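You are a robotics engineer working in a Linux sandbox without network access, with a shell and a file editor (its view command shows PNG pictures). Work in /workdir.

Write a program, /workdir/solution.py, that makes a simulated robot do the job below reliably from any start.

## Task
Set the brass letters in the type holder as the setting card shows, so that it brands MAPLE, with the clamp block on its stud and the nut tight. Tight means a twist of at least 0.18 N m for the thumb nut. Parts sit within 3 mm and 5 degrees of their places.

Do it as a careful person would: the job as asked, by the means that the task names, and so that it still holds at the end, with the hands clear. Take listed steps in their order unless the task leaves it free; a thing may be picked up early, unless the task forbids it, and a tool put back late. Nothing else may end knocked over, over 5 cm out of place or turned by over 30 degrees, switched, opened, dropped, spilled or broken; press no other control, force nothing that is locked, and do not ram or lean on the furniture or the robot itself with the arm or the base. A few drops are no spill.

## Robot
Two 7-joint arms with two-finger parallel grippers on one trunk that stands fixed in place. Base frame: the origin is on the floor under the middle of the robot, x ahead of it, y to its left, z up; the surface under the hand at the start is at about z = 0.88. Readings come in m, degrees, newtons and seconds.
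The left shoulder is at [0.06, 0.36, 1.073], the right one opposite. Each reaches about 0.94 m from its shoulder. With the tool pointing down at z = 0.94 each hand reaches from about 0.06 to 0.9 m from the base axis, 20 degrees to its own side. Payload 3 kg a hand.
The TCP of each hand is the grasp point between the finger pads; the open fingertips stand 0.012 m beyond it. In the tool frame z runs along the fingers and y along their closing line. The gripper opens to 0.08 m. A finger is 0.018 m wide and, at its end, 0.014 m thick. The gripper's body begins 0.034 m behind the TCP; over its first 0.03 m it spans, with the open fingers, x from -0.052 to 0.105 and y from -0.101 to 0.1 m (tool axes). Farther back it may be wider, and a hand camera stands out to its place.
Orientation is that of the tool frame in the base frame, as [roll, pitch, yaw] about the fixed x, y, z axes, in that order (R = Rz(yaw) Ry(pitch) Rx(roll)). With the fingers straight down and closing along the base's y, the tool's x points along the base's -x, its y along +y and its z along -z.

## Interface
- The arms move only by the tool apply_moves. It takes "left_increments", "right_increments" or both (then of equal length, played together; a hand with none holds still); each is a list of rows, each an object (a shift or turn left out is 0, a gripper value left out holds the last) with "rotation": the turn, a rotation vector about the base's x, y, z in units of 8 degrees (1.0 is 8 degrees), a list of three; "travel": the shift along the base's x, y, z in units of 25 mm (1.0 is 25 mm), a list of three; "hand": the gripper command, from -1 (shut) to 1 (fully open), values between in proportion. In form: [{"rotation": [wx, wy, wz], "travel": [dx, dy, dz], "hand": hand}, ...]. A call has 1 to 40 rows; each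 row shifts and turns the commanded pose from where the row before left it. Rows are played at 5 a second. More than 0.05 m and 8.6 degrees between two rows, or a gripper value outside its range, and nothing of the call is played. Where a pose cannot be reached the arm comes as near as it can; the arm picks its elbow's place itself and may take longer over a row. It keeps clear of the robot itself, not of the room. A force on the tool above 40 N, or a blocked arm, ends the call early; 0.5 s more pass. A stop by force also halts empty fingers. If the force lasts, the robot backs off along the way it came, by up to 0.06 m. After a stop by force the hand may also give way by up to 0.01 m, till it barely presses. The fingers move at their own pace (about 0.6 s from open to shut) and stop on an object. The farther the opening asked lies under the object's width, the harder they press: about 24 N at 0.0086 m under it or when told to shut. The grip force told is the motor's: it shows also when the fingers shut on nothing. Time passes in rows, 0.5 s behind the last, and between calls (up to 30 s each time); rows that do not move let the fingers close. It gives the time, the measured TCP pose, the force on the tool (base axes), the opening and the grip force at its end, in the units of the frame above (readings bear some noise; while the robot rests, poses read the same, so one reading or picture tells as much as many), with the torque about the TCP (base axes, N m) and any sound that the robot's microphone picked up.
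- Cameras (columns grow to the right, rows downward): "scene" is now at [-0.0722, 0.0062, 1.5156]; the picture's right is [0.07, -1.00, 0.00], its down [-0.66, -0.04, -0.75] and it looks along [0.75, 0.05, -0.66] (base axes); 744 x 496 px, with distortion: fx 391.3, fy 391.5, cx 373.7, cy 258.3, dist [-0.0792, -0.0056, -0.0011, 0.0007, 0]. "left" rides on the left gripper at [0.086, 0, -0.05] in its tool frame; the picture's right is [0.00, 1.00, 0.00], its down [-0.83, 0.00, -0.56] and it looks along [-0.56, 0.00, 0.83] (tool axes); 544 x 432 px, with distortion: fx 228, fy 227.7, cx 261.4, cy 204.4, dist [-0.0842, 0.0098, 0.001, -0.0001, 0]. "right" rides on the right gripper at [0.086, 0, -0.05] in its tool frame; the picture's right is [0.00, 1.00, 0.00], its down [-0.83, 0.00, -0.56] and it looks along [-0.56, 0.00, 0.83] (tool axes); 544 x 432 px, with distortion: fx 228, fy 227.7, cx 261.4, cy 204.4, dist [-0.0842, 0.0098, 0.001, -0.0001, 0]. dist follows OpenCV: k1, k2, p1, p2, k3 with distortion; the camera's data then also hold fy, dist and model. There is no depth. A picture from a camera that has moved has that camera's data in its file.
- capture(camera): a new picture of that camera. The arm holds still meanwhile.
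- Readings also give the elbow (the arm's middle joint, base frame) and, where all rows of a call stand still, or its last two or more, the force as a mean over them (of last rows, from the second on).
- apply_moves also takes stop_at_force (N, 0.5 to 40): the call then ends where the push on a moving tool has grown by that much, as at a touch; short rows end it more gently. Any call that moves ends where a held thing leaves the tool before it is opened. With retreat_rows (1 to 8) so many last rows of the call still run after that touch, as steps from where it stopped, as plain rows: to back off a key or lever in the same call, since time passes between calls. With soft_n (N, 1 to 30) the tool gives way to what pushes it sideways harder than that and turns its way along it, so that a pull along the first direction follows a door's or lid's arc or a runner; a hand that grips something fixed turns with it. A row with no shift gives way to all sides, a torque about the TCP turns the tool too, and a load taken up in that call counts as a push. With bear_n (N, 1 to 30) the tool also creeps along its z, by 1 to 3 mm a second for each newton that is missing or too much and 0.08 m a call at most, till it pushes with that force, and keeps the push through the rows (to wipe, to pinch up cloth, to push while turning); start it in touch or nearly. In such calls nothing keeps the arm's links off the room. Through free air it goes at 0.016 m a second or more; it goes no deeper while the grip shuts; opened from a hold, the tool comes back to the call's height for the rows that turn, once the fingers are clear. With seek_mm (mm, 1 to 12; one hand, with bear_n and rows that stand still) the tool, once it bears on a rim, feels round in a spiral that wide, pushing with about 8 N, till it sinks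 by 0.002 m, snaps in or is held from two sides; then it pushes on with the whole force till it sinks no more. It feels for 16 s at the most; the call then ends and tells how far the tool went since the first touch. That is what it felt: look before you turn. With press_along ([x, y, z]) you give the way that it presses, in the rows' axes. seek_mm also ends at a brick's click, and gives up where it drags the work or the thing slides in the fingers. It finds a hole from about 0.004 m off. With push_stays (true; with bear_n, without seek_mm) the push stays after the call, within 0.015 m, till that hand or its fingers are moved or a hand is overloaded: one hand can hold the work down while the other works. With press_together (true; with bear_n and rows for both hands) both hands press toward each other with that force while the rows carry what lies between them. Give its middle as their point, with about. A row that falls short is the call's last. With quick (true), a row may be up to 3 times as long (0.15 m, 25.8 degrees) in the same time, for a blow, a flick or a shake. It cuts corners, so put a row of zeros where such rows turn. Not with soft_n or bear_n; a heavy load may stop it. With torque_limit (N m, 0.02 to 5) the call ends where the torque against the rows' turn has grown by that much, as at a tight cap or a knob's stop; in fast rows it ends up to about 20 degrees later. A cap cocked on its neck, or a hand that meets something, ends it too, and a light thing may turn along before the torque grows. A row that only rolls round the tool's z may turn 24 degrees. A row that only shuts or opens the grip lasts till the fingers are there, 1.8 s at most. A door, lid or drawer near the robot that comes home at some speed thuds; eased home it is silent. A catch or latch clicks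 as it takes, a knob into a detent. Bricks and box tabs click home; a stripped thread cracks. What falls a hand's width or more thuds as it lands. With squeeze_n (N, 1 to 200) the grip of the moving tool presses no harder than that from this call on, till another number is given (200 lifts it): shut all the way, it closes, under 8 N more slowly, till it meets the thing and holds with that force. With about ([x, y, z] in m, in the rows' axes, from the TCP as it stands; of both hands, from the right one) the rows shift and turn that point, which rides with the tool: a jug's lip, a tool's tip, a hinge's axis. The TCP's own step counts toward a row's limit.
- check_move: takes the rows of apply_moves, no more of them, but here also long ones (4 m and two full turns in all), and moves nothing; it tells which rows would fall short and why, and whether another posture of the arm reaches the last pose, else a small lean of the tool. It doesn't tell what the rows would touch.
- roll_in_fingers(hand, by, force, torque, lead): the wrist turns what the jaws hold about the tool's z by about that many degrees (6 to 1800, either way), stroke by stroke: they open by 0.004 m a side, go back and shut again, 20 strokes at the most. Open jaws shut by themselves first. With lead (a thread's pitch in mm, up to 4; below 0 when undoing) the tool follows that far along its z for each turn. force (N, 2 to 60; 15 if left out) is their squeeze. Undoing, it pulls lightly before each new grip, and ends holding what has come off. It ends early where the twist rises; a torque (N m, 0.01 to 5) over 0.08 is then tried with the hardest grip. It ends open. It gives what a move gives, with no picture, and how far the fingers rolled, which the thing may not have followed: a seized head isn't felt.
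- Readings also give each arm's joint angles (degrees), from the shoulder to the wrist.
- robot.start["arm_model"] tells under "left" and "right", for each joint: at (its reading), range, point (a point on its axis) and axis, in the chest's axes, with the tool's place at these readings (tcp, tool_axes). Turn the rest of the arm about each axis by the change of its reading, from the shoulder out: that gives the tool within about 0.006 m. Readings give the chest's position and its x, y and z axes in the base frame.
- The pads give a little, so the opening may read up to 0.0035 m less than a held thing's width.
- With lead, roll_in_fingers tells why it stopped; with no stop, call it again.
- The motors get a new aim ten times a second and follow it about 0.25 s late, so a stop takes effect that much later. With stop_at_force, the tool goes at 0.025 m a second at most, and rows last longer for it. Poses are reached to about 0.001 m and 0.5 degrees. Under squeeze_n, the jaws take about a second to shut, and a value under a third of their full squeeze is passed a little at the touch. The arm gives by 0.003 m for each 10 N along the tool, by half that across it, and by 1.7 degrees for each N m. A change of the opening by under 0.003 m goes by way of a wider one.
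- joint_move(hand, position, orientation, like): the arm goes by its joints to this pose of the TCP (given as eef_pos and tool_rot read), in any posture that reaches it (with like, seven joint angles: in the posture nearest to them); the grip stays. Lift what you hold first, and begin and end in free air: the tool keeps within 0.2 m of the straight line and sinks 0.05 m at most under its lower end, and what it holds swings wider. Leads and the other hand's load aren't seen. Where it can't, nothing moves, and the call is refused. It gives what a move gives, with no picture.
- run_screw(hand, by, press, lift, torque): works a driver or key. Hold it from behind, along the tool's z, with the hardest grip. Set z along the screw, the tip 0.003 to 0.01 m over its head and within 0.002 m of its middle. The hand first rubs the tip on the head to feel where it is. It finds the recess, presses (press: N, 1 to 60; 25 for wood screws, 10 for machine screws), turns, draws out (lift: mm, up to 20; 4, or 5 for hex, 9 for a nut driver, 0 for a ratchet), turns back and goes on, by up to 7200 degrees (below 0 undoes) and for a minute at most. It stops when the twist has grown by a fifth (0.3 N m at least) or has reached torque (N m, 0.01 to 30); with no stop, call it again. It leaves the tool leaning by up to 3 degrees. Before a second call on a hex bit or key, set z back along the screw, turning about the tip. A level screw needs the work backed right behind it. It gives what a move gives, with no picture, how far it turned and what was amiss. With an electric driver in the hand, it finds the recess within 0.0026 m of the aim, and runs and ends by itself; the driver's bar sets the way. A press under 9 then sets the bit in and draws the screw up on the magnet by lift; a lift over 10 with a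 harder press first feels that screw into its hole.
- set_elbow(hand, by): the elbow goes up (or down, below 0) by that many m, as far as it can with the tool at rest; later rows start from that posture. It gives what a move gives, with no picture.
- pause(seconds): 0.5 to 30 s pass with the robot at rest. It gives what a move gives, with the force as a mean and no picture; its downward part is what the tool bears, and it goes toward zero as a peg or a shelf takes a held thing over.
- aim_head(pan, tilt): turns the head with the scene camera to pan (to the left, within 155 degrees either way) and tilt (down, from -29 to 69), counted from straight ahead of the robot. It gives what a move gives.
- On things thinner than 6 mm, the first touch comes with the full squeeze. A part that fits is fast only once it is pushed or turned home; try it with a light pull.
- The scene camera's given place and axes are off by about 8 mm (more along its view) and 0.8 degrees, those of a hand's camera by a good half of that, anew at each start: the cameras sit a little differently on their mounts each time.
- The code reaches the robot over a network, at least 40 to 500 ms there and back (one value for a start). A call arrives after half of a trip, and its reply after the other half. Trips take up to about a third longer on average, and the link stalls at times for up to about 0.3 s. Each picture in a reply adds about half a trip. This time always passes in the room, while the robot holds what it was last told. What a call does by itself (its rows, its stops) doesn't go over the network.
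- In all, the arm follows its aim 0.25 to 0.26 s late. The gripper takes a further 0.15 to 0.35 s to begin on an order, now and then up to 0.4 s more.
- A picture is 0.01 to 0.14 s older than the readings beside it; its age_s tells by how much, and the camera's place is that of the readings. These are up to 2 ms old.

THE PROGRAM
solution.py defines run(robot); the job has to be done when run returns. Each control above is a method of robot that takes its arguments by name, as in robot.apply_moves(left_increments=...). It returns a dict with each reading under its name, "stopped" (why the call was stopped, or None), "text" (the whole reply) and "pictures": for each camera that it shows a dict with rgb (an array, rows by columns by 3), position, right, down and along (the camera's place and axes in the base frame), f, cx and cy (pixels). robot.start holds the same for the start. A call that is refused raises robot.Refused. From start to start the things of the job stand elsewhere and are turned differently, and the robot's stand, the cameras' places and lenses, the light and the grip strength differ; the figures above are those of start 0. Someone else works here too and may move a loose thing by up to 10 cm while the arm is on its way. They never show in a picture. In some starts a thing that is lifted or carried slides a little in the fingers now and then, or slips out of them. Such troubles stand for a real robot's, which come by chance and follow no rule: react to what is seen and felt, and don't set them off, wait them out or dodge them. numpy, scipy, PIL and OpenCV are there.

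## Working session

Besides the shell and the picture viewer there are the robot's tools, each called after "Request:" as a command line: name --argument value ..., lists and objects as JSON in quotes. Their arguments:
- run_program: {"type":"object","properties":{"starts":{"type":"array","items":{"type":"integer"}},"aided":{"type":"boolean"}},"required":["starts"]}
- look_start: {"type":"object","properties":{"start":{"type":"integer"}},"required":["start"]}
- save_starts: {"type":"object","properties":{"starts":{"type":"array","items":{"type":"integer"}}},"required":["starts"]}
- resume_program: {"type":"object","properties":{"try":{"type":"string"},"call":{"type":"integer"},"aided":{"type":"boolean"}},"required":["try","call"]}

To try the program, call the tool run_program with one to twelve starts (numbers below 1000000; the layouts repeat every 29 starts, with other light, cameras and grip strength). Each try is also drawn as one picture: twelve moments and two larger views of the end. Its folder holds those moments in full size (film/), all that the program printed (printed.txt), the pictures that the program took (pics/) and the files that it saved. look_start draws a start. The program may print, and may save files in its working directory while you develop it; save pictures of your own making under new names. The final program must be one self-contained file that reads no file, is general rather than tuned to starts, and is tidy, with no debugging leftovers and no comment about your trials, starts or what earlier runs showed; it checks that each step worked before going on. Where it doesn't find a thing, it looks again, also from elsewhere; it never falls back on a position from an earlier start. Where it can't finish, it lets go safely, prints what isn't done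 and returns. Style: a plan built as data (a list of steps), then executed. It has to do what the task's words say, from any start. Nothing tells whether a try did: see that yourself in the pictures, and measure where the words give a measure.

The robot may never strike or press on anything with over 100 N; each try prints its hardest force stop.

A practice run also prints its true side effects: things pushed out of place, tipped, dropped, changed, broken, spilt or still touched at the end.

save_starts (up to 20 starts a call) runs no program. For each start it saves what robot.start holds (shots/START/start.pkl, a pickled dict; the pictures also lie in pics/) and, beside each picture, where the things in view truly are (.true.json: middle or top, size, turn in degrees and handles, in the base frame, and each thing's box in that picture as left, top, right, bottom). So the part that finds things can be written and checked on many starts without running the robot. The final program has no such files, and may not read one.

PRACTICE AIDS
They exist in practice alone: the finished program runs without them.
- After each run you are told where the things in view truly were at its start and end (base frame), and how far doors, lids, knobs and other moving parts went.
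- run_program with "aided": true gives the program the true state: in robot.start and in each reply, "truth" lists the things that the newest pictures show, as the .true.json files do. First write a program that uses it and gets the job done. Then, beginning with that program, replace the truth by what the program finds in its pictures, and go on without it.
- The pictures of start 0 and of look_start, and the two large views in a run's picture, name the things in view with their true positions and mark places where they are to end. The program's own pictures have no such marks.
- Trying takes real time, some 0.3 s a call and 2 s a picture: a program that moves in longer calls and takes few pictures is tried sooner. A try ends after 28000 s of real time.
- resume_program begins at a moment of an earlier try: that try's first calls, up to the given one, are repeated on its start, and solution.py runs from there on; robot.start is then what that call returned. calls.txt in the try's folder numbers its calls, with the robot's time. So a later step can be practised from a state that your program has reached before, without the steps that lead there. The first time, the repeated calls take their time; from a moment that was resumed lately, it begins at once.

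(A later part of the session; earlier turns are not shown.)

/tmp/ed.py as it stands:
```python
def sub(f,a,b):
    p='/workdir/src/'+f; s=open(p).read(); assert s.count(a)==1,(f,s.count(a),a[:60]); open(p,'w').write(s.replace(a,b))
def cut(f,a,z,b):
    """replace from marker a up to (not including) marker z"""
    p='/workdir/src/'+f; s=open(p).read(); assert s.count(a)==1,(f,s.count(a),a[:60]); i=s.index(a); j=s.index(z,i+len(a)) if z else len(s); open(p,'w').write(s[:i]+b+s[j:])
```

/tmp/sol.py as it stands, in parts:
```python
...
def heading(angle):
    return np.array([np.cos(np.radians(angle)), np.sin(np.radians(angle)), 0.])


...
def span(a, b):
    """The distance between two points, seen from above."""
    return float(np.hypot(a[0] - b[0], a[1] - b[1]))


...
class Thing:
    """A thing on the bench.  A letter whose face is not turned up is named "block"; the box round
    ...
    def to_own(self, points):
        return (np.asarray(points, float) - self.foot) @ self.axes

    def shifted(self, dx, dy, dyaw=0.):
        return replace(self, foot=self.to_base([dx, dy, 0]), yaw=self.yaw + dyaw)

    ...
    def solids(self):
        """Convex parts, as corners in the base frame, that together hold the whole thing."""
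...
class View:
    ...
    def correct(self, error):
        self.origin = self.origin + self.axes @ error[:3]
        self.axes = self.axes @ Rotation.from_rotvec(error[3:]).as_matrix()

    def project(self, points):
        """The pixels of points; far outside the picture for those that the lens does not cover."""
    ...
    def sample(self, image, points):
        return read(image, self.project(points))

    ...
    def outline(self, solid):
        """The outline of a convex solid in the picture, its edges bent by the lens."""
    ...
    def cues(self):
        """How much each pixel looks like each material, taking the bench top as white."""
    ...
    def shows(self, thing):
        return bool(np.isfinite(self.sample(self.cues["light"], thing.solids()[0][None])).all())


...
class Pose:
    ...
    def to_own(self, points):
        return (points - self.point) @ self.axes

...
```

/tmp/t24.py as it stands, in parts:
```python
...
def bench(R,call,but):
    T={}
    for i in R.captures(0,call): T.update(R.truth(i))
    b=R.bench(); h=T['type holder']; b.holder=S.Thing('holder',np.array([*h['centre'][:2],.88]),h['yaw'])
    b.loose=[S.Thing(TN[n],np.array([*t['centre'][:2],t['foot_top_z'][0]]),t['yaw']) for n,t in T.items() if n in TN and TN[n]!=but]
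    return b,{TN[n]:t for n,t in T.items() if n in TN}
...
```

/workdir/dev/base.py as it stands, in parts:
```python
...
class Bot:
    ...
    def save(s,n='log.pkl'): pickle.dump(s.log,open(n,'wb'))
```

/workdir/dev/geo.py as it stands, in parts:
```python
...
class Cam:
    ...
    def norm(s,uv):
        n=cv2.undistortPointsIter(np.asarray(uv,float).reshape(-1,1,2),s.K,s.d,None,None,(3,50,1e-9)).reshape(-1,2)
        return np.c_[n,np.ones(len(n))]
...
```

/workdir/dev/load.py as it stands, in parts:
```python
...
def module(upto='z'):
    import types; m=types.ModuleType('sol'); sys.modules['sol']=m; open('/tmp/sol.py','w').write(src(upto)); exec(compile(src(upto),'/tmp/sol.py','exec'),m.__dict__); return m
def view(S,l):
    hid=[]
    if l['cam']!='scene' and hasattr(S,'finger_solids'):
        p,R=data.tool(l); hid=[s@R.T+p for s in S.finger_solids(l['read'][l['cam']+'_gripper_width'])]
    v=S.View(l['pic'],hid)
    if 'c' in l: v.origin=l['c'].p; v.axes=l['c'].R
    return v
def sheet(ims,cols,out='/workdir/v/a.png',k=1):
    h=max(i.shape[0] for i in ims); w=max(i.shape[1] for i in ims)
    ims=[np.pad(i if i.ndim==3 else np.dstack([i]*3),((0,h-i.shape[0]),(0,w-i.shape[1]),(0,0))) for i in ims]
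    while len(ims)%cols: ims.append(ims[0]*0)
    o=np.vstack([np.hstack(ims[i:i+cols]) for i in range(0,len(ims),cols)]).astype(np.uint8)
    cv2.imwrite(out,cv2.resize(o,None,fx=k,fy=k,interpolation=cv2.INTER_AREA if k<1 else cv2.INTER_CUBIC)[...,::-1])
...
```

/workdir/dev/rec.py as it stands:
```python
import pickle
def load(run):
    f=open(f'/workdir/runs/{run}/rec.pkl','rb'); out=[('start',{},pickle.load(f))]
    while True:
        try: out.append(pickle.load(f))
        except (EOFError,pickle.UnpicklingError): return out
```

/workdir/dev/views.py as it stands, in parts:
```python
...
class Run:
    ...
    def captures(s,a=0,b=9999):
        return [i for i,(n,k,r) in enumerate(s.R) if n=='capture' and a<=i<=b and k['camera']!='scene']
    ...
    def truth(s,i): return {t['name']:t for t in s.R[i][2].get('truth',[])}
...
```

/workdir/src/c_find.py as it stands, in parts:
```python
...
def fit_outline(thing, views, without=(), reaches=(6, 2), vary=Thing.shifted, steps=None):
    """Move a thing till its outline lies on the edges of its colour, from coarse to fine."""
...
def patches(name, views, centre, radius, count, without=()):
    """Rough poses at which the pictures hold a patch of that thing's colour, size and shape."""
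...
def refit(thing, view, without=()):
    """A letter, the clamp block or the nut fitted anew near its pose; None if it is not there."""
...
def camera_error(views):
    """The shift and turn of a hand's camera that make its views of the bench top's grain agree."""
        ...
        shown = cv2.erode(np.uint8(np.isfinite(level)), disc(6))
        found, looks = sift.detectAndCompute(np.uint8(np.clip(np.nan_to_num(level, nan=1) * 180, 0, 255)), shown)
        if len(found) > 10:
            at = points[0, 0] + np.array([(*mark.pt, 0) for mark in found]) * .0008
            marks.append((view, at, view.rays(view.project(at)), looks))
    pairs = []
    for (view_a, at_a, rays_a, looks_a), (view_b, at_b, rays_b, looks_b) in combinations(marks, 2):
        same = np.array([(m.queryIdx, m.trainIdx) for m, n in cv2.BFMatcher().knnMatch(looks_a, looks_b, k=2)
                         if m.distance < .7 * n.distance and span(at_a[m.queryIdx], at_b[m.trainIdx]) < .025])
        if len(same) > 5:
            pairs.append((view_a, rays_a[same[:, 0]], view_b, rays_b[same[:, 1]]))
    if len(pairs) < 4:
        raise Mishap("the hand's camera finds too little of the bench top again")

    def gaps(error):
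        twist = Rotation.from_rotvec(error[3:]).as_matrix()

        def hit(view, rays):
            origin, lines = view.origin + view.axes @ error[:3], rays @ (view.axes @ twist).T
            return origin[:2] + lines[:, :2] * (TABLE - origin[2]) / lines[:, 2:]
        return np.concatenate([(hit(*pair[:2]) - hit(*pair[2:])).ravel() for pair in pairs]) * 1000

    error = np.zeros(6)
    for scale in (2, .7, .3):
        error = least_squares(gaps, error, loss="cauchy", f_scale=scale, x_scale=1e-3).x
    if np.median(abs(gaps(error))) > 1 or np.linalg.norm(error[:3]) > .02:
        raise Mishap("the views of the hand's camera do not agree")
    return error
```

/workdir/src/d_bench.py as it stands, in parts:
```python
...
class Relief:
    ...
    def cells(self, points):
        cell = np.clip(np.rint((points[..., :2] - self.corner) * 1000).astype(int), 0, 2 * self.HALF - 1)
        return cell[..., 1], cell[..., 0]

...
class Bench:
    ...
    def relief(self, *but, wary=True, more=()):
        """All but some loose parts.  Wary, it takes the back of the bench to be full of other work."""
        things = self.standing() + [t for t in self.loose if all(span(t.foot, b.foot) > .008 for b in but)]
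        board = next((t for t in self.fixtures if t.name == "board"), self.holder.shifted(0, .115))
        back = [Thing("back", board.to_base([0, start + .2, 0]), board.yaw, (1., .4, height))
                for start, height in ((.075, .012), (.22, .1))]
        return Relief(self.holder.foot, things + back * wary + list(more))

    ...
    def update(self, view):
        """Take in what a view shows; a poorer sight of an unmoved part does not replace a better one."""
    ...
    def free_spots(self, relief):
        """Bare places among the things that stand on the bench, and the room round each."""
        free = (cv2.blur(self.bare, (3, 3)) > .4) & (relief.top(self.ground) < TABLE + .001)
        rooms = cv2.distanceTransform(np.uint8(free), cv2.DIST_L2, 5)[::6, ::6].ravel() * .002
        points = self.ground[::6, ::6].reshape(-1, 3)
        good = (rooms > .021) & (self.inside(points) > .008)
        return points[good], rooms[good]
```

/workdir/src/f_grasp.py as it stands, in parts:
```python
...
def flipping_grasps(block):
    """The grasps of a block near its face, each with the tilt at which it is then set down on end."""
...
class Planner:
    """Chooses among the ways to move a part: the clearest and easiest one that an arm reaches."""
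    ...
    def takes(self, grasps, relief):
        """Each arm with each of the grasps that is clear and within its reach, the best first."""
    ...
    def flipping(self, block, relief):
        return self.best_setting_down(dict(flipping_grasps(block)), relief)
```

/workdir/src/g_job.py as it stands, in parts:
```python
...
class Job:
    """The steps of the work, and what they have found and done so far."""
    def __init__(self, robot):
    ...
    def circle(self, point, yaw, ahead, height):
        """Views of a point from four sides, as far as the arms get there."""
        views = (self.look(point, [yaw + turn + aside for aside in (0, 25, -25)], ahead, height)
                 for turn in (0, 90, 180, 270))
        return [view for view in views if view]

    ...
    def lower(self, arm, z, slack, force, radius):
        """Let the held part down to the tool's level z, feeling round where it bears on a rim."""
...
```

```bash
cd /workdir; cat dev/load.py | head -40; python - <<'E'
import glob,re,sys,pickle
for r in sorted(glob.glob('runs/0[12]*/trace.txt')):
    l=[x for x in open(r) if '< map_fixtures' in x]
    if not l: continue
    f={n:(eval(p),float(y),s) for n,p,y,s in re.findall(r'(\w+)(\[[-\d., ]+\]) (-?[\d.]+) s([\d.]+)',l[-1])}
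    import numpy as np
    h=f['holder']; a=np.radians(h[1]); R=np.array([[np.cos(a),np.sin(a)],[-np.sin(a),np.cos(a)]])
    o=[]
    for n in ('vice','scale'):
        if n in f: o.append(f"{n} {np.round(R@(np.array(f[n][0][:2])-h[0][:2])*1000).astype(int)} {(f[n][1]-h[1]+180)%360-180:.0f} {f[n][2]}")
    print(r[5:-10],*o, 'card',f['card'][2],'board',f['board'][2])
E
```

```text
import sys,pickle,numpy as np,cv2,glob,time
sys.path.insert(0,'/workdir/dev')
import data
def src(upto='z'):
    return ''.join(open(f).read() for f in sorted(glob.glob('/workdir/src/*.py')) if f.split('/')[-1][0]<=upto)
def module(upto='z'):
    import types; m=types.ModuleType('sol'); sys.modules['sol']=m; open('/tmp/sol.py','w').write(src(upto)); exec(compile(src(upto),'/tmp/sol.py','exec'),m.__dict__); return m
def view(S,l):
    hid=[]
    if l['cam']!='scene' and hasattr(S,'finger_solids'):
        p,R=data.tool(l); hid=[s@R.T+p for s in S.finger_solids(l['read'][l['cam']+'_gripper_width'])]
    v=S.View(l['pic'],hid)
    if 'c' in l: v.origin=l['c'].p; v.axes=l['c'].R
    return v
def sheet(ims,cols,out='/workdir/v/a.png',k=1):
    h=max(i.shape[0] for i in ims); w=max(i.shape[1] for i in ims)
    ims=[np.pad(i if i.ndim==3 else np.dstack([i]*3),((0,h-i.shape[0]),(0,w-i.shape[1]),(0,0))) for i in ims]
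    while len(ims)%cols: ims.append(ims[0]*0)
    o=np.vstack([np.hstack(ims[i:i+cols]) for i in range(0,len(ims),cols)]).astype(np.uint8)
    cv2.imwrite(out,cv2.resize(o,None,fx=k,fy=k,interpolation=cv2.INTER_AREA if k<1 else cv2.INTER_CUBIC)[...,::-1])
def cueim(v):
    c=v.cues; o=np.zeros(v.rgb.shape,np.float32)
    for k,col in dict(brass=(255,220,0),dark=(0,160,0),wood=(200,0,0),blue=(0,0,255),steel=(0,255,255),bare=(90,90,90)).items(): o+=c[k][...,None]*col
    return o.clip(0,255)*(0.4+0.6*v.open[...,None])
011_start0 vice [324  -8] 0 0.42 scale [125 339] -4 0.29 card 0.90 board 0.55
011_start6 vice [324 -10] 0 0.43 scale [124 340] -2 0.34 card 0.91 board 0.54
012_start10 vice [323 -11] 0 0.47 scale [123 337] -3 0.30 card 0.91 board 0.60
012_start11 vice [324  -9] 0 0.43 scale [124 334] -2 0.31 card 0.88 board 0.54
012_start18 scale [127 332] 0 0.36 card 0.92 board 0.59
012_start2 vice [324  -8] 0 0.38 scale [121 339] -1 0.35 card 0.88 board 0.57
012_start4 vice [323 -11] -0 0.36 scale [122 332] -3 0.30 card 0.91 board 0.59
012_start9 vice [324  -9] 0 0.42 scale [124 341] -3 0.32 card 0.81 board 0.56
013_start10 vice [323 -11] 1 0.46 scale [123 336] -3 0.31 card 0.91 board 0.59
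013_start11 vice [323 -10] -0 0.42 scale [124 335] -3 0.31 card 0.88 board 0.53
013_start18 scale [127 333] -0 0.36 card 0.91 board 0.60
013_start2 vice [324  -9] 0 0.39 scale [123 339] -2 0.36 card 0.86 board 0.57
013_start38 vice [324 -11] 0 0.38 scale [126 338] -2 0.31 card 0.68 board 0.56
013_start39 vice [323  -9] -0 0.44 scale [122 336] -3 0.30 card 0.90 board 0.58
013_start4 vice [324 -11] 0 0.36 scale [119 330] -1 0.31 card 0.90 board 0.61
013_start9 vice [323  -9] 0 0.41 scale [124 340] -3 0.31 card 0.82 board 0.56
014_start1 vice [323  -8] 1 0.39 scale [121 332] -1 0.30 card 0.88 board 0.49
014_start11 vice [324  -9] 0 0.42 scale [124 334] -2 0.31 card 0.88 board 0.53
014_start12 vice [324  -9] 0 0.38 scale [119 333] 0 0.30 card 0.92 board 0.52
014_start13 vice [323  -8] 0 0.44 scale [124 338] -3 0.31 card 0.91 board 0.51
014_start3 vice [324  -9] 0 0.38 scale [122 334] -2 0.33 card 0.90 board 0.52
014_start4 vice [323 -11] 0 0.36 scale [119 330] -0 0.31 card 0.90 board 0.59
014_start5 vice [324  -8] 0 0.39 scale [118 333] 0 0.29 card 0.90 board 0.51
014_start8 vice [323  -9] -0 0.36 scale [123 334] -3 0.31 card 0.85 board 0.50
015_start0 vice [324  -8] 1 0.42 scale [124 333] -2 0.30 card 0.87 board 0.55
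015_start10 vice [323  -9] 0 0.50 scale [123 336] -3 0.31 card 0.91 board 0.57
015_start14 vice [323  -9] 0 0.43 scale [121 340] -1 0.34 card 0.88 board 0.62
015_start16 vice [324  -8] 1 0.38 scale [125 335] -4 0.30 card 0.91 board 0.50
015_start6 vice [324  -9] 0 0.44 scale [123 338] -3 0.32 card 0.89 board 0.53
015_start7 vice [324  -9] -0 0.41 scale [123 339] -3 0.32 card 0.90 board 0.59
016_start16 vice [324  -8] 0 0.38 scale [123 336] -4 0.30 card 0.88 board 0.50
016_start7 vice [323  -8] 0 0.42 scale [124 339] -3 0.32 card 0.90 board 0.57
017_start10 vice [323 -11] 1 0.46 scale [123 337] -3 0.30 card 0.90 board 0.58
017_start16 vice [324  -8] -0 0.38 scale [123 336] -4 0.30 card 0.89 board 0.51
018_start10 vice [323 -11] 1 0.48 scale [122 336] -3 0.30 card 0.91 board 0.57
018_start16 vice [324  -9] -0 0.38 scale [123 336] -4 0.30 card 0.90 board 0.51
019_start0 vice [324  -8] 1 0.42 scale [125 333] -2 0.29 card 0.88 board 0.55
019_start1 vice [324  -8] 1 0.39 scale [123 333] -1 0.31 card 0.89 board 0.49
019_start12 vice [323  -9] 0 0.38 scale [123 341] -3 0.31 card 0.91 board 0.51
019_start13 vice [324  -8] 0 0.44 scale [124 338] -3 0.31 card 0.91 board 0.52
019_start16 vice [324  -9] 0 0.38 scale [124 336] -4 0.30 card 0.91 board 0.50
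019_start19 vice [323 -12] -0 0.43 scale [119 331] -1 0.30 card 0.90 board 0.61
019_start3 vice [324  -9] 0 0.38 scale [123 336] -2 0.35 card 0.91 board 0.52
019_start7 vice [324  -9] 0 0.43 scale [124 339] -3 0.33 card 0.90 board 0.58
020_start0 vice [324  -9] 1 0.42 scale [125 334] -2 0.30 card 0.86 board 0.55
020_start1 vice [324  -8] 1 0.39 scale [122 332] -1 0.30 card 0.89 board 0.49
020_start3 vice [324  -9] -0 0.40 scale [123 336] -2 0.34 card 0.91 board 0.52
021_start11 vice [324 -10] -0 0.42 scale [124 333] -2 0.30 card 0.88 board 0.52
021_start15 vice [323 -11] 0 0.38 scale [123 339] -2 0.33 card 0.91 board 0.52
021_start18 scale [127 332] -0 0.36 card 0.92 board 0.59
021_start2 vice [324  -8] 0 0.39 scale [121 339] -2 0.35 card 0.89 board 0.57
021_start4 vice [323 -11] 0 0.41 scale [123 337] -2 0.34 card 0.90 board 0.59
021_start8 vice [303  13] 90 0.38 scale [118 339] 0 0.35 card 0.83 board 0.51
021_start9 vice [324  -9] 0 0.41 scale [123 341] -3 0.31 card 0.80 board 0.56
```

```bash
cd /workdir; cat > /tmp/t29.py <<'E'
import sys,re; sys.path.insert(0,'dev')
import load, views, numpy as np, cv2
S=load.module()
def survey(run):
    R=views.Run(S,run); n=next(int(l.split()[0]) for l in open(f'runs/{run}/trace.txt') if '< map_fixtures' in l)
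    return R,[R.view(c) for c in R.captures(0,n)][-8:]
if __name__=='__main__':
  ims=[]
  for run in sys.argv[1:]:
    R,vs=survey(run); v0=R.fix[0].shifted(.3235,-.009); v0=S.Thing('vice',v0.foot,v0.yaw)
    for v in vs:
        im=v.rgb.copy()
        for s in v0.solids(): cv2.polylines(im,[np.int32(v.outline(s))],True,(255,0,0),1)
        u=v.project(v0.middle)
        if -40<u[0]<584 and -40<u[1]<400: ims.append(im)
    print(run,len(ims))
  load.sheet(ims,3,k=.9)
E
python /tmp/t29.py 021_start8 021_start18
```

```text
021_start8 4
021_start18 6
```

View /workdir/v/a.png

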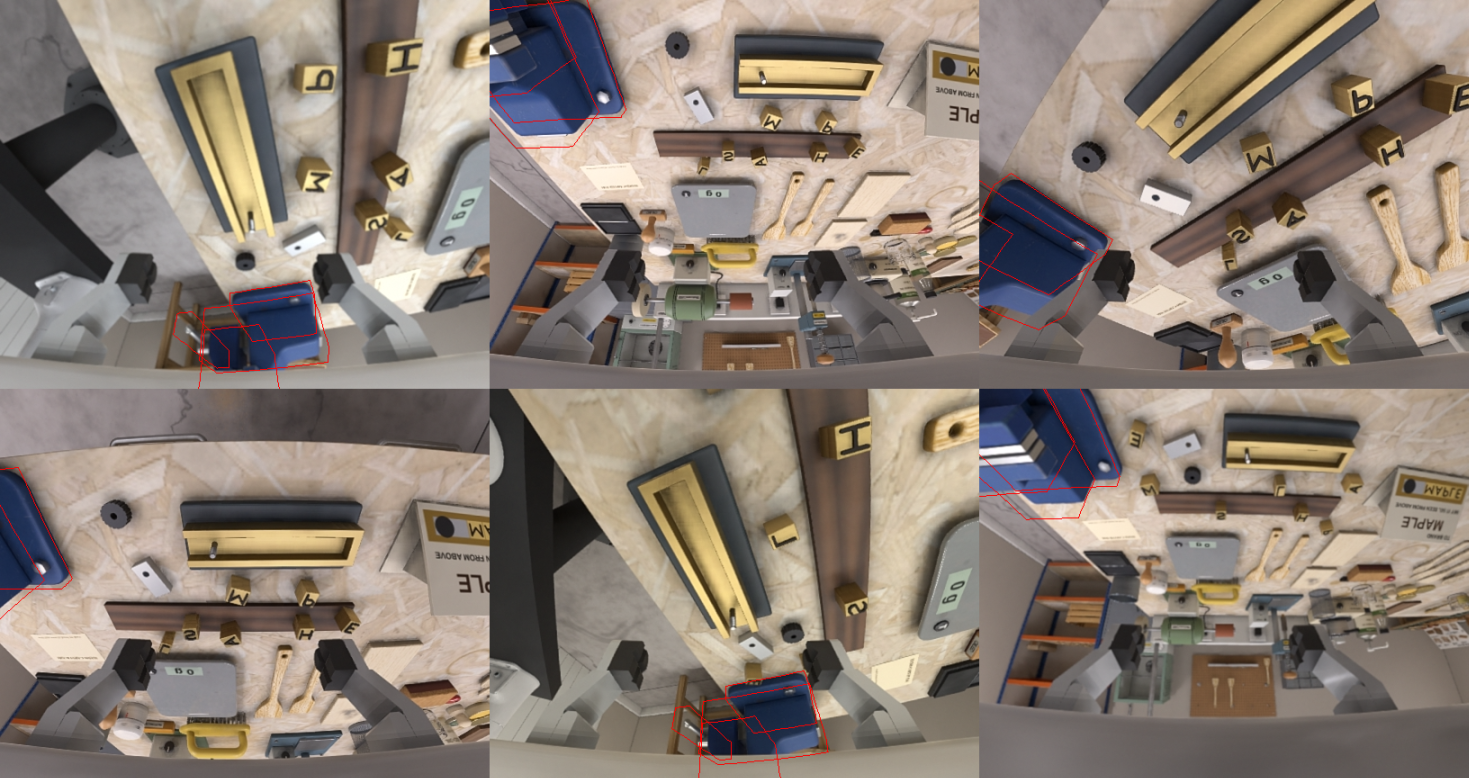

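```bash
cd /workdir; cat > /tmp/t30.py <<'E'
import sys; sys.path.insert(0,'/tmp')
from t29 import *
for run in sys.argv[1:]:
    R,vs=survey(run); h=R.fix[0]
    print(run,len(vs))
    for r in S.patches('vice',vs,h.foot,.42,3,h.solids()):
        r = r if np.cos(np.radians(r.yaw - h.yaw)) > 0 else r.shifted(0, 0, 180)
        f=S.fit_outline(r,vs,h.solids(),(12,6,3))
        print('  ',np.round(h.to_own(r.foot)*1000),round(r.yaw-h.yaw),round(r.score,2),'->',np.round(h.to_own(f.foot)*1000),round(f.yaw-h.yaw),round(f.score,2))
    v0=h.shifted(.3235,-.009); f=S.fit_outline(S.Thing('vice',v0.foot,v0.yaw),vs,h.solids(),(12,6,3)); print('  true',np.round(h.to_own(f.foot)*1000),round(f.yaw-h.yaw),round(f.score,2))
E
python /tmp/t30.py 021_start8 021_start18 021_start2; python - <<'E'
import sys; sys.path.insert(0,'/workdir/dev')
import rec,load,numpy as np
ims=[]
for run in ('021_start8','021_start18'):
    R=rec.load(run); ims.append([r for n,k,r in R if n=='capture' and k['camera']=='scene'][-1]['pictures']['scene']['rgb'])
load.sheet([np.array(i) for i in ims],2)
E
```

```text
021_start8 8
   [296.   4.   0.] 90 0.53 -> [303.  13.   0.] 90 0.38
   [412.   4.   0.] 90 0.43 -> [416.   1.   0.] 82 0.05
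   [ 383. -162.    0.] 355 0.27 -> [ 388. -167.    0.] 347 0.04
  true [323.  -8.   0.] 0 0.43
021_start18 5
   [292.   8.   0.] 90 0.53 -> [296.  11.   0.] 89 0.17
   [403. -87.   0.] 75 0.39 -> [441. -82.   0.] 84 0.09
   [374.  36.   0.] 345 0.27 -> [349.  25.   0.] 339 0.05
  true [326.  -7.   0.] 1 0.2
021_start2 8
   [318.  -4.   0.] 365 0.55 -> [324.  -8.   0.] 360 0.39
   [410. -87.   0.] 445 0.3 -> [412. -79.   0.] 441 0.02
   [416.  13.   0.] 270 0.26 -> [424.  10.   0.] 262 0.06
  true [324.  -8.   0.] 0 0.39
```

View /workdir/v/a.png

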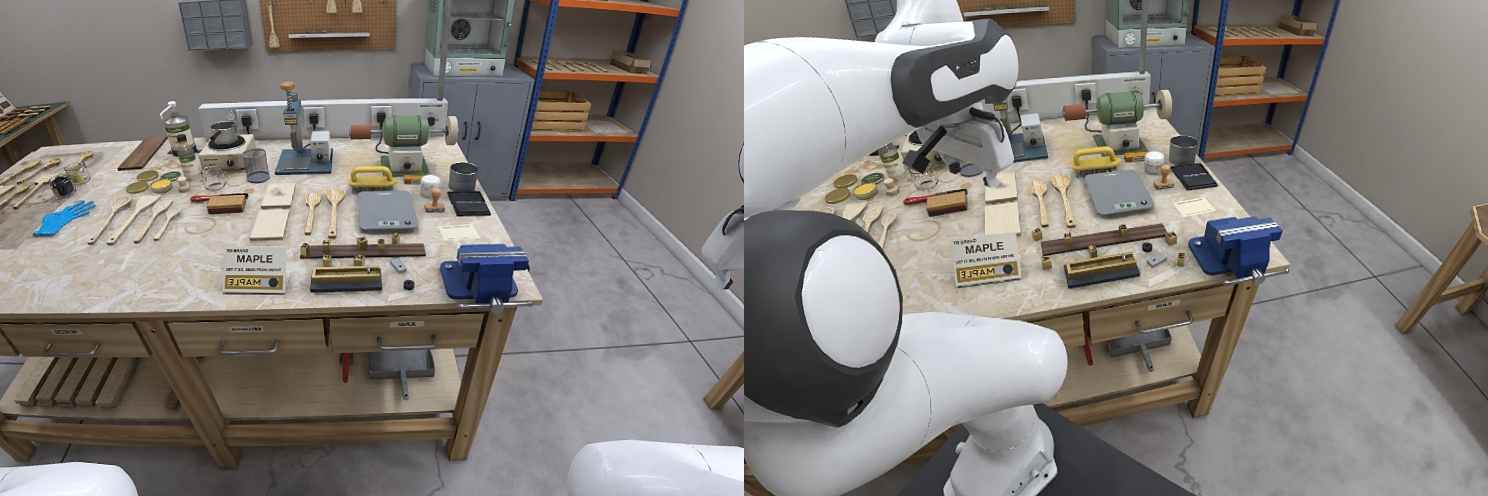

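```bash
cd /workdir; grep "calibrate" runs/021_start17/trace.txt | cut -c1-150; cat > /tmp/t31.py <<'E'
import sys,re; sys.path.insert(0,'dev')
import load, views, rec, numpy as np, cv2
S=load.module()
def calib(run):
    R=views.Run.__new__(views.Run); views.Run.__init__(R,S,run); R.err={}
    out=[]
    for side in ('left','right'):
        c=[i for i in R.captures() if R.R[i][1]['camera']==side][:4]
        if len(c)==4: out.append((side,[R.view(i) for i in c]))
    return out
if __name__=='__main__':
    ls=S.least_squares
    def spy(f,*a,**k):
        r=ls(f,*a,**k); g=abs(f(r.x)); print('   n',len(g)//2,'scale',k['f_scale'],np.round(r.x*1000,1),'median %.2f'%np.median(g),'inl %.2f'%(g<.7).mean()); return r
    S.least_squares=spy; ims=[]
    for side,vs in calib(sys.argv[1]):
        print(side)
        try: S.camera_error(vs)
        except S.Mishap as e: print(e); ims+=[v.rgb for v in vs]
    if ims: load.sheet(ims,2)
E
python /tmp/t31.py 021_start17
```

```text
  3    8 > calibrate left
 20   29 < calibrate [0.0039, 0.0029, -0.006, -0.0023, -0.0004, -0.0005]
 20   29 > calibrate right
 38   57 ! calibrate the views of the hand's camera do not agree
 40   65 > calibrate left
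 57   85 < calibrate [0.0043, 0.0031, -0.0062, -0.0023, -0.0021, 0.001]
 57   85 > calibrate right
 75  112 ! calibrate the views of the hand's camera do not agree
 77  119 > calibrate left
 94  140 < calibrate [0.004, 0.0033, -0.006, -0.0006, -0.0025, 0.0013]
 94  140 > calibrate right
112  167 ! calibrate the views of the hand's camera do not agree
left
   n 824 scale 2 [ 4.2  2.9 -5.7 -1.8 -0.8 -2.2] median 0.30 inl 0.72
   n 824 scale 0.7 [ 4.   3.  -5.9 -2.1 -0.3 -1. ] median 0.25 inl 0.74
   n 824 scale 0.3 [ 3.9  2.9 -6.  -2.3 -0.4 -0.5] median 0.25 inl 0.74
right
   n 444 scale 2 [-7.9 -0.  18.7 -6.6  1.2 -4.4] median 0.36 inl 0.75
   n 444 scale 0.7 [-7.9  0.1 18.5 -6.7  1.6 -4.7] median 0.32 inl 0.75
   n 444 scale 0.3 [-8.   0.2 18.4 -6.8  1.9 -4.9] median 0.30 inl 0.75
the views of the hand's camera do not agree
```

View /workdir/v/a.png

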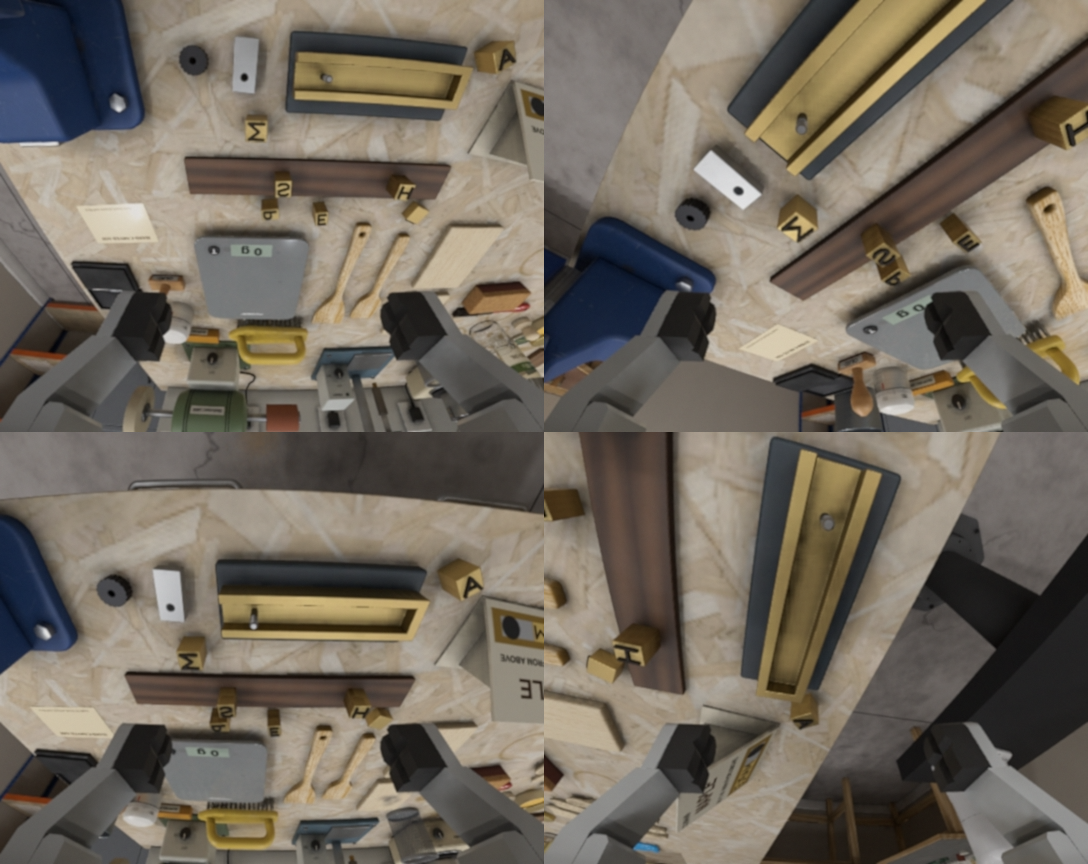

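```bash
cd /workdir; python - <<'E'
import sys; sys.path.insert(0,'/tmp')
from ed import *
sub('c_find.py','np.linalg.norm(error[:3]) > .02:','np.linalg.norm(error[:3]) > .045:')
sub('c_find.py','span(at_a[m.queryIdx], at_b[m.trainIdx]) < .025])','span(at_a[m.queryIdx], at_b[m.trainIdx]) < .035])')
E
python - <<'E'
import sys; sys.path.insert(0,'/tmp')
from t31 import *
R=rec.load('021_start17'); T={}
for n,k,r in R:
    if isinstance(r,dict): T.update({t['name']:t for t in r.get('truth',[])})
for side,vs in calib('021_start17'):
    e=S.camera_error(vs); print(side,np.round(e*1000,1))
    for v in vs: v.correct(e)
    for v in vs:
        o=[]
        for n in 'MAHS':
            t=T[f'letter {n.lower()} type']; th=S.Thing(n,np.array([*t['centre'][:2],t['foot_top_z'][0]]),t['yaw'])
            f=S.refit(th,v) if v.shows(th) else None
            if f: o.append(f'{n}{np.round((f.foot-th.foot)[:2]*1000,1)}')
        print('  ',*o)
E
grep -h "< calibrate" runs/0[12]*/trace.txt | awk '{print $5,$6,$7}' | tr -d '[,' | python -c "
import sys,numpy as np
a=np.array([l.split() for l in sys.stdin],float)*1000; print(a.std(0),abs(a).max(0))"
grep "< choose\|^ *[0-9]* *[0-9]* ! \|< examine\|< rummage\|< locate" runs/021_start9/trace.txt | sed 's/\b0\.\([0-9]\)/.\1/g; s/, /,/g' | cut -c1-190 | head -50
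```

```text
left [ 3.9  2.9 -6.  -2.3 -0.4 -0.5]
   M[ 0.6 -0.1] A[0.  0.2] H[ 0.  -0.1] S[0.1 0.1]
   A[-0.  -0.2] H[ 0.  -0.2] S[-0.2  0.3]
   M[0.4 0. ] A[0.1 0.1] H[-0.1 -0.1]
   M[0.5 0. ] S[0.  0.3]
right [-7.9  0.2 18.4 -6.8  1.6 -5.1]
   M[ 0.6 -0.4] A[-0.6 -0.4] H[0.1 0.3] S[ 0.3 -0.2]
   M[0.9 0. ] S[0.5 0.2]
   M[ 0.6 -0.1] A[-0.3 -0. ]
   A[-0.4 -0. ] H[0.3 0.6]
[3.17684203 3.1030553  3.58730164] [ 8.   8.6 14.2]
 38   63 < locate E[.6615,.213,.88] -147.4 s0.78/.43
 40  100 < choose <left E[.6615,.213,.88] -147.4 s0.78/.43 P[.6615,.213,.906] -147 0 o0.034 -> P[.4572,.1436,.906] -100 0 c2.1 shift>
 59  138 < locate E[.4579,.1444,.88] -99.4 s0.96/.14
 61  147 < choose <right E[.4579,.1444,.88] -99.4 s0.96/.14 P[.4576,.1424,.906] 81 0 o0.034 -> P[.5051,.0821,.928] 90 0 c1.4 seat>
135  276 < examine block[.6815,-.0065,.88] 14.5 s0.80/.17 [25.  21.2 15.3] face=True
135  276 < locate block[.6815,-.0065,.88] 14.5 s0.80/.17 [25.  21.2 15.3] face=True
136  276 < choose <right block[.6815,-.0065,.88] 14.5 s0.80/.17 [25.  21.2 15.3] face=True P[.6767,-.0077,.895] 14 0 o0.027 -> P[.5124,-.1067,.895] -20 0 c3.0 shift>
183  367 < examine block[.5186,-.109,.88] -19.7 s0.81/.16 [25.  21.2 15.1] face=True
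183  367 < locate block[.5186,-.109,.88] -19.7 s0.81/.16 [25.  21.2 15.1] face=True
184  367 < choose <left block[.5186,-.109,.88] -19.7 s0.81/.16 [25.  21.2 15.1] face=True P[.5257,-.1115,.8997] -200 -25 o0.033 -> P[.4944,-.1084,.9031] -180 55 c1.6 shift>
224  436 < examine block[.5184,-.1092,.88] -22.2 s0.80/.15 [25.  21.3 15.2] face=True
242  466 < rummage block[.5184,-.1092,.88] -22.2 s0.80/.15 [25.  21.3 15.2] face=True
242  466 < locate block[.5184,-.1092,.88] -22.2 s0.80/.15 [25.  21.3 15.2] face=True
243  466 < choose <left block[.5184,-.1092,.88] -22.2 s0.80/.15 [25.  21.3 15.2] face=True P[.5253,-.112,.8997] -202 -25 o0.033 -> P[.5064,-.1084,.9031] -180 55 c1.6 shift>
262  519 < locate L[.514,-.1076,.88] -179.8 s0.98/.14
263  519 < choose <left L[.514,-.1076,.88] -179.8 s0.98/.14 P[.5115,-.1076,.906] -180 0 o0.034 -> P[.5062,.0672,.928] -90 0 c0.4 seat>
276  548 ! bring_over the L has left the fingers
311  610 < examine block[.5528,-.0039,.88] 104.4 s0.73/.15 [25.  14.  22.1] face=True
328  633 < rummage block[.5528,-.0039,.88] 104.4 s0.73/.15 [25.  14.  22.1] face=True
328  633 < locate block[.5528,-.0039,.88] 104.4 s0.73/.15 [25.  14.  22.1] face=True
329  633 < choose <right block[.5528,-.0039,.88] 104.4 s0.73/.15 [25.  14.  22.1] face=True P[.5592,-.0022,.9054] 14 27 o0.037 -> P[.5324,-.1027,.9054] 60 27 c2.5 shift>
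374  732 < examine block[.5304,-.1078,.88] 150.5 s0.81/.15 [25.  14.4 21.9] face=True
374  732 < locate block[.5304,-.1078,.88] 150.5 s0.81/.15 [25.  14.4 21.9] face=True
375  732 < choose <left block[.5304,-.1078,.88] 150.5 s0.81/.15 [25.  14.4 21.9] face=True P[.5244,-.1044,.9008] -29 -15 o0.026 -> P[.5098,-.1084,.9049] -180 57 c2.6 shift>
396  781 < locate L[.5118,-.1074,.88] 89.8 s0.99/.14
397  781 < choose <left L[.5118,-.1074,.88] 89.8 s0.99/.14 P[.5118,-.1074,.906] -180 0 o0.027 -> P[.5171,-.1084,.906] -140 0 c0.4 shift>
418  824 < locate L[.5171,-.1093,.88] 129.7 s0.98/.15
419  824 < choose <left L[.5171,-.1093,.88] 129.7 s0.98/.15 P[.5155,-.1074,.906] -230 0 o0.034 -> P[.506,.0668,.928] -90 0 c1.0 seat>
430  851 ! bring_over the L has left the fingers
466  918 < examine block[.4302,-.0994,.88] -105.0 s0.76/.15 [25.  14.5 22. ] face=True
484  949 < rummage block[.4302,-.0994,.88] -105.0 s0.76/.15 [25.  14.5 22. ] face=True
484  949 < locate block[.4302,-.0994,.88] -105.0 s0.76/.15 [25.  14.5 22. ] face=True
485  949 < choose <left block[.4302,-.0994,.88] -105.0 s0.76/.15 [25.  14.5 22. ] face=True P[.4302,-.0994,.899] -105 0 o0.026 -> P[.4451,-.0964,.899] -160 0 c0.2 shift>
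535 1041 < examine block[.4462,-.0973,.88] -162.3 s0.81/.16 [25.  14.3 22. ] face=True
535 1041 < locate block[.4462,-.0973,.88] -162.3 s0.81/.16 [25.  14.3 22. ] face=True
540 1041 < choose <left block[.4462,-.0973,.88] -162.3 s0.81/.16 [25.  14.3 22. ] face=True P[.4462,-.0973,.899] -162 0 o0.026 -> P[.4451,-.0964,.899] -160 0 c0.0 shift>
584 1118 < examine block[.4457,-.0971,.88] -162.2 s0.82/.16 [25.  14.3 21.8] face=True
602 1148 < rummage block[.4457,-.0971,.88] -162.2 s0.82/.16 [25.  14.3 21.8] face=True
602 1148 < locate block[.4457,-.0971,.88] -162.2 s0.82/.16 [25.  14.3 21.8] face=True
611 1148 < choose <left block[.4457,-.0971,.88] -162.2 s0.82/.16 [25.  14.3 21.8] face=True P[.4457,-.0971,.8988] -162 0 o0.026 -> P[.4451,-.0964,.8988] -160 0 c0.0 shift>
663 1247 < examine block[.446,-.0966,.88] -162.0 s0.81/.16 [25.  14.3 21.6] face=True
663 1247 < locate block[.446,-.0966,.88] -162.0 s0.81/.16 [25.  14.3 21.6] face=True
668 1247 < choose <left block[.446,-.0966,.88] -162.0 s0.81/.16 [25.  14.3 21.6] face=True P[.446,-.0966,.8986] -162 0 o0.026 -> P[.4451,-.0964,.8986] -160 0 c0.0 shift>
718 1334 < examine block[.4437,-.0967,.88] -160.8 s0.81/.16 [25.  14.3 21.6] face=True
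718 1334 < locate block[.4437,-.0967,.88] -160.8 s0.81/.16 [25.  14.3 21.6] face=True
727 1334 < choose <left block[.4437,-.0967,.88] -160.8 s0.81/.16 [25.  14.3 21.6] face=True P[.4437,-.0967,.8986] -161 0 o0.026 -> P[.4451,-.0964,.8986] -160 0 c0.0 shift>
778 1426 < examine block[.4457,-.0962,.88] -160.1 s0.82/.16 [25.  14.3 21.9] face=True
778 1426 < locate block[.4457,-.0962,.88] -160.1 s0.82/.16 [25.  14.3 21.9] face=True
787 1426 < choose <left block[.4457,-.0962,.88] -160.1 s0.82/.16 [25.  14.3 21.9] face=True P[.4457,-.0962,.8989] -160 0 o0.026 -> P[.4451,-.0964,.8989] -160 0 c0.0 shift>
836 1514 < examine block[.4445,-.0966,.88] -160.1 s0.82/.16 [25.  14.4 21.6] face=True
```

```bash
cd /workdir; awk '$1>=535 && $1<=540 || $1>=602 && $1<=611' runs/021_start9/trace.txt | grep check | cut -c1-200;  grep "< choose\|^ *[0-9]* *[0-9]* ! \|< examine" runs/021_start11/trace.txt | sed 's/\b0\.\([0-9]\)/.\1/g; s/, /,/g' | cut -c1-190 | head -24; cat /tmp/t8.py
```

```text
536 1041    check left left hand would fall short: row 2, 3, 4, 5, 7, 8, 9, 10, 11 (row 2: joint 1 at its end (1 is at the shoulder); short by 0.003 m and 7.0 degrees; anoth
537 1041    check left left hand would fall short: row 2, 3, 4, 5, 7, 8, 9, 10, 11 (row 2: joint 1 at its end (1 is at the shoulder); short by 0.003 m and 7.0 degrees; anoth
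538 1041    check left left hand would fall short: row 2, 3, 4, 5, 7, 8, 9, 10, 11 (row 2: joint 1 at its end (1 is at the shoulder); short by 0.003 m and 7.0 degrees; anoth
539 1041    check left left hand would fall short: row 2, 3, 4, 6, 7, 8, 9, 10 (row 2: joint 1 at its end (1 is at the shoulder); short by 0.003 m and 7.0 degrees; another p
540 1041    check left every row is in reach
603 1148    check left left hand would fall short: row 5, 6, 8, 9, 10, 11, 12 (row 5: joint 1 at its end (1 is at the shoulder); short by 0.049 m and 0.0 degrees; another po
604 1148    check left left hand would fall short: row 5, 6, 8, 9, 10, 11, 12 (row 5: joint 1 at its end (1 is at the shoulder); short by 0.049 m and 0.0 degrees; another po
605 1148    check left left hand would fall short: row 5, 6, 8, 9, 10, 11, 12 (row 5: joint 1 at its end (1 is at the shoulder); short by 0.049 m and 0.0 degrees; another po
606 1148    check left left hand would fall short: row 4, 5, 6, 9, 10, 11, 12, 13 (row 4: joint 1 at its end (1 is at the shoulder); short by 0.001 m and 5.0 degrees; anothe
607 1148    check left left hand would fall short: row 4, 5, 6, 8, 9, 10, 11, 12 (row 4: joint 1 at its end (1 is at the shoulder); short by 0.001 m and 5.0 degrees; another
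608 1148    check left left hand would fall short: row 5, 6, 8, 9, 10, 11, 12 (row 5: joint 1 at its end (1 is at the shoulder); short by 0.049 m and 0.0 degrees; another po
609 1148    check left left hand would fall short: row 4, 5, 6, 9, 10, 11, 12, 13 (row 4: joint 1 at its end (1 is at the shoulder); short by 0.001 m and 5.0 degrees; anothe
610 1148    check left left hand would fall short: row 4, 5, 6, 9, 10, 11, 12, 13 (row 4: joint 1 at its end (1 is at the shoulder); short by 0.001 m and 5.0 degrees; anothe
611 1148    check left every row is in reach
 39   60 < choose <right E[.6739,-.0227,.88] -138.9 s0.97/.18 P[.6724,-.024,.906] 41 0 o0.034 -> P[.605,.0824,.928] 90 0 c0.3 seat>
 89  171 ! examine the right arm stopped: a pose was out of reach
 89  171 ! locate the right arm stopped: a pose was out of reach
116  217 < examine block[.7715,-.0105,.88] 1.7 s0.84/.16 [25.  21.7 14.2] face=True
117  217 < choose <left M[.7655,.0229,.88] -160.1 s0.88/.28 P[.7652,.0238,.9079] -70 -15 o0.035 -> P[.773,.1809,.9079] -100 -15 c1.4 shift>
140  279 < choose <right block[.7715,-.0105,.88] 1.7 s0.84/.16 [25.  21.7 14.2] face=True P[.7706,-.0105,.8969] 182 15 o0.034 -> P[.7484,-.2757,.8969] 160 15 c3.1 shift>
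143  287 ! confirm the block is not where it was
167  331 < examine block[.827,.027,.88] 4.7 s0.81/.25 [25.  21.4 14. ] face=True
178  378 < choose <right block[.827,.027,.88] 4.7 s0.81/.25 [25.  21.4 14. ] face=True P[.8247,.0268,.898] 185 40 o0.033 -> P[.7729,-.2498,.898] 100 40 c3.7 shift>
214  440 < examine block[.827,.0271,.88] 4.5 s0.82/.25 [25.  21.3 14. ] face=True
227  486 < choose <left block[.827,.0271,.88] 4.5 s0.82/.25 [25.  21.3 14. ] face=True P[.8265,.0337,.8978] -86 -27 o0.037 -> P[.7784,.108,.8978] 0 -27 c5.6 shift>
274  569 < examine block[.7846,.1069,.88] 89.7 s0.82/.16 [25. 21. 14.] face=True
275  569 < choose <left block[.7846,.1069,.88] 89.7 s0.82/.16 [25. 21. 14.] face=True P[.7796,.1069,.895] -180 0 o0.037 -> P[.7318,.216,.895] -180 0 c8.6 shift>
318  657 < examine block[.7366,.2144,.88] 89.7 s0.79/.16 [25.  21.6 14. ] face=True
319  657 < choose <left block[.7366,.2144,.88] 89.7 s0.79/.16 [25.  21.6 14. ] face=True P[.7366,.2144,.895] -180 0 o0.037 -> P[.7368,.216,.895] -180 0 c6.8 shift>
365  744 < examine block[.7374,.2149,.88] 89.8 s0.79/.16 [25.  21.6 14. ] face=True
366  744 < choose <left block[.7374,.2149,.88] 89.8 s0.79/.16 [25.  21.6 14. ] face=True P[.7374,.2149,.895] -180 0 o0.037 -> P[.7368,.216,.895] -180 0 c6.8 shift>
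412  829 < examine block[.7354,.2148,.88] 89.7 s0.78/.16 [25.  21.6 14. ] face=True
413  829 < choose <left block[.7354,.2148,.88] 89.7 s0.78/.16 [25.  21.6 14. ] face=True P[.7354,.2148,.895] -180 0 o0.037 -> P[.7368,.216,.895] -180 0 c6.8 shift>
459  917 < examine block[.7368,.2153,.88] 90.4 s0.78/.16 [25.  21.5 14. ] face=True
460  917 < choose <left block[.7368,.2153,.88] 90.4 s0.78/.16 [25.  21.5 14. ] face=True P[.7368,.2153,.895] -180 0 o0.037 -> P[.7368,.216,.895] -180 0 c6.8 shift>
505 1002 < examine block[.7368,.2154,.88] 90.0 s0.80/.16 [25.  21.7 14. ] face=True
506 1002 < choose <left block[.7368,.2154,.88] 90.0 s0.80/.16 [25.  21.7 14. ] face=True P[.7368,.2154,.895] -180 0 o0.037 -> P[.7368,.216,.895] -180 0 c6.8 shift>
552 1090 < examine block[.7366,.2154,.88] 89.9 s0.79/.16 [25.  21.5 14. ] face=True
import sys; sys.path.insert(0,'/workdir/dev')
from load import *
import json
S=module(); exec(open('/workdir/dev/wrap.py').read(),S.__dict__)
class R:
    Refused=ValueError
    def check_move(s,**k): return dict(text='ok')
for s in map(int,sys.argv[1:]):
    r=R(); r.start=pickle.load(open(f'shots/{s}/start.pkl','rb')); T={t['name']:t for f in glob.glob(f'shots/{s}/pics/*.true.json') for t in json.load(open(f))['things']}
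    job=S.Job(r)
    for a in job.arms: a.parked=True
    mk=lambda n,k:S.Thing(n,np.array([*T[k]['centre'][:2],T[k]['foot_top_z'][0]]),T[k]['yaw'])
    h=mk('holder','type holder'); B=job.bench=S.Bench(h); B.map_fixtures([]) if 0 else None
    B.fixtures=[mk('board','type board') if 'type board' in T else S.Thing('board',h.to_base([.035,.115,0]),h.yaw)]+([mk('card','setting card')] if 'setting card' in T else [])
    vj=T.get('vice jaw'); u=h.to_own(np.array(vj['centre']))[0] if vj else .32
    B.fixtures.append(S.Thing('vice',h.to_base([u,h.to_own(np.array(vj['centre']))[1]+.055 if vj else -.01,0]),h.yaw))
    B.ground=S.lattice(h.foot,h.yaw,.4,.3,.002); v=h.to_own(B.ground)[...,1]; B.bare=np.float32((v>-.085)&(v<.2))
    N={'clamp':'clamp block','nut':'thumb nut',**{c:f'letter {c.lower()} type' for c in 'AEHLMPS'}}
    for n,k in N.items():
        if k not in T: print('missing',k); continue
        t=mk(n,k)
        if T[k]['tilt']:
            z=T[k]['foot_top_z'][1]-T[k]['foot_top_z'][0]; t=S.Thing('block',t.foot,t.yaw+(90 if abs(z-.022)<.0005 else 0),(.025,S.WIDTH[n] if abs(z-.022)<.0005 else .022,z),face=True); t.true=n
        B.loose.append(t)
    job.planner=S.Planner(B,job.arms); out=[]; t0=time.time()
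    for n in list(S.ROW)+['clamp','nut']:
        for i in range(5):
            t=B.named(n) or next((x for x in B.loose if getattr(x,'true',0)==n),None)
            if t is None: break
            try: m=job.choose(t,B.place(n,S.HOME[n]),2.5+2*i)
            except S.Mishap as e: out.append(f'{n}:FAIL'); break
            B.forget(m.grasp.thing)
            out.append(f"{n if m.grasp.thing is t else '*'+m.grasp.thing.name}:{m.arm.side[0]}{m.cost:.1f}"+(f'(t{m.grasp.pose.tilt:.0f}>{m.place.tilt:.0f})' if m.result else ''))
            if not m.result: B.seated[n]=S.HOME[n]; break
            res=m.result
            if res.name=='block' and not res.face: res=S.Thing(n,res.foot,res.yaw+(90 if abs(res.size[0]-.022)<.0005 else 0))
            elif res.name=='block': res.true=m.grasp.thing.true
            B.loose.append(res)
    print(s,' '.join(out),round(time.time()-t0,1),flush=True)
```

```bash
cd /workdir; ls runs/021_start11 | head -20; cat > /tmp/t32.py <<'E'
import sys,re,os,pickle,time; sys.path.insert(0,'dev')
import load, views, numpy as np, cv2
S=load.module()
TN={**{f'letter {k.lower()} type':k for k in S.WIDTH},'clamp block':'clamp','thumb nut':'nut'}
def state(run,call,seated=()):
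    R=views.Run(S,run); b=R.bench(); T={}
    for i in R.captures(0,call): T.update(R.truth(i))
    f=f'/tmp/bare_{run}_{call}.npy'
    if os.path.exists(f): b.bare=np.load(f)
    else:
        for i in R.captures(0,call):
            v=R.view(i); b.bare=np.fmax(b.bare,v.sample(v.cues['bare'],b.ground))
        np.save(f,b.bare)
    b.seated=list(seated)
    for k,n in TN.items():
        if k in T and n not in seated and not T[k]['tilt']: b.loose.append(S.Thing(n,np.array([*T[k]['centre'][:2],T[k]['foot_top_z'][0]]),T[k]['yaw']))
    class Rb:
        Refused=ValueError; start=R.R[0][2]
        def check_move(s,**k): return dict(text='ok')
    job=S.Job(Rb()); job.bench=b; job.planner=S.Planner(b,job.arms)
    for a in job.arms: a.parked=True
    return job
def draw(job,marks=(),k=1.5):
    b=job.bench; r=b.relief(); im=cv2.cvtColor(np.uint8(np.clip(r.heights*5000,0,255)),cv2.COLOR_GRAY2RGB)
    pts,rooms=b.free_spots(r)
    for p,q in zip(pts,rooms): y,x=r.cells(p); cv2.circle(im,(int(x),int(y)),2,(0,int(min(255,q*5000)),0),-1)
    for p,yaw,col in marks:
        y,x=r.cells(p); y2,x2=r.cells(p+.006*S.heading(yaw)); cv2.line(im,(int(x),int(y)),(int(x2),int(y2)),col,1)
    return cv2.resize(np.ascontiguousarray(im[120:920,400:820].transpose(1,0,2)[::-1,::-1]),None,fx=k,fy=k)
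if __name__=='__main__':
    ims=[]
    for run,call,blk in (('021_start11',274,S.Thing('block',np.array([.7846,.1069,.88]),89.7,(.025,.021,.015),face=True)),('021_start9',535,S.Thing('block',np.array([.4462,-.0973,.88]),-162.3,(.025,.015,.022),face=True))):
        job=state(run,call,['E']); b=job.bench; P=job.planner; b.loose.append(blk); r=b.relief(blk)
        t0=time.time(); m=P.flipping(blk,r); print('flip',m and (m.cost,m.place),time.time()-t0, len(P.takes(dict(S.flipping_grasps(blk)),r)))
        marks=[]
        pts,rooms=b.free_spots(r); t0=time.time()
        for p in pts[::3]:
            for yaw in range(0,360,30):
                t=S.replace(blk,foot=p,yaw=yaw); k=P.takes([g for g,_ in S.flipping_grasps(t)[::4]],r)
                if k: marks.append((p,yaw,(255,0,0) if k[0][1].cost<3 else (0,100,255)))
        print(len(pts),time.time()-t0)
        ims.append(draw(job,marks))
    load.sheet(ims,1)
E
python /tmp/t32.py
```

```text
calls.txt
film
film.png
pics
printed.txt
rec.pkl
solution.py
trace.txt
flip None 0.3600747585296631 0
192 5.564218997955322
flip (np.float64(2.6549304677877323), Pose(point=array([ 0.43643766, -0.09324717,  0.9034402 ]), yaw=np.float64(-199.99999999999997), tilt=55)) 2.087390899658203 36
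286 7.56282901763916
```

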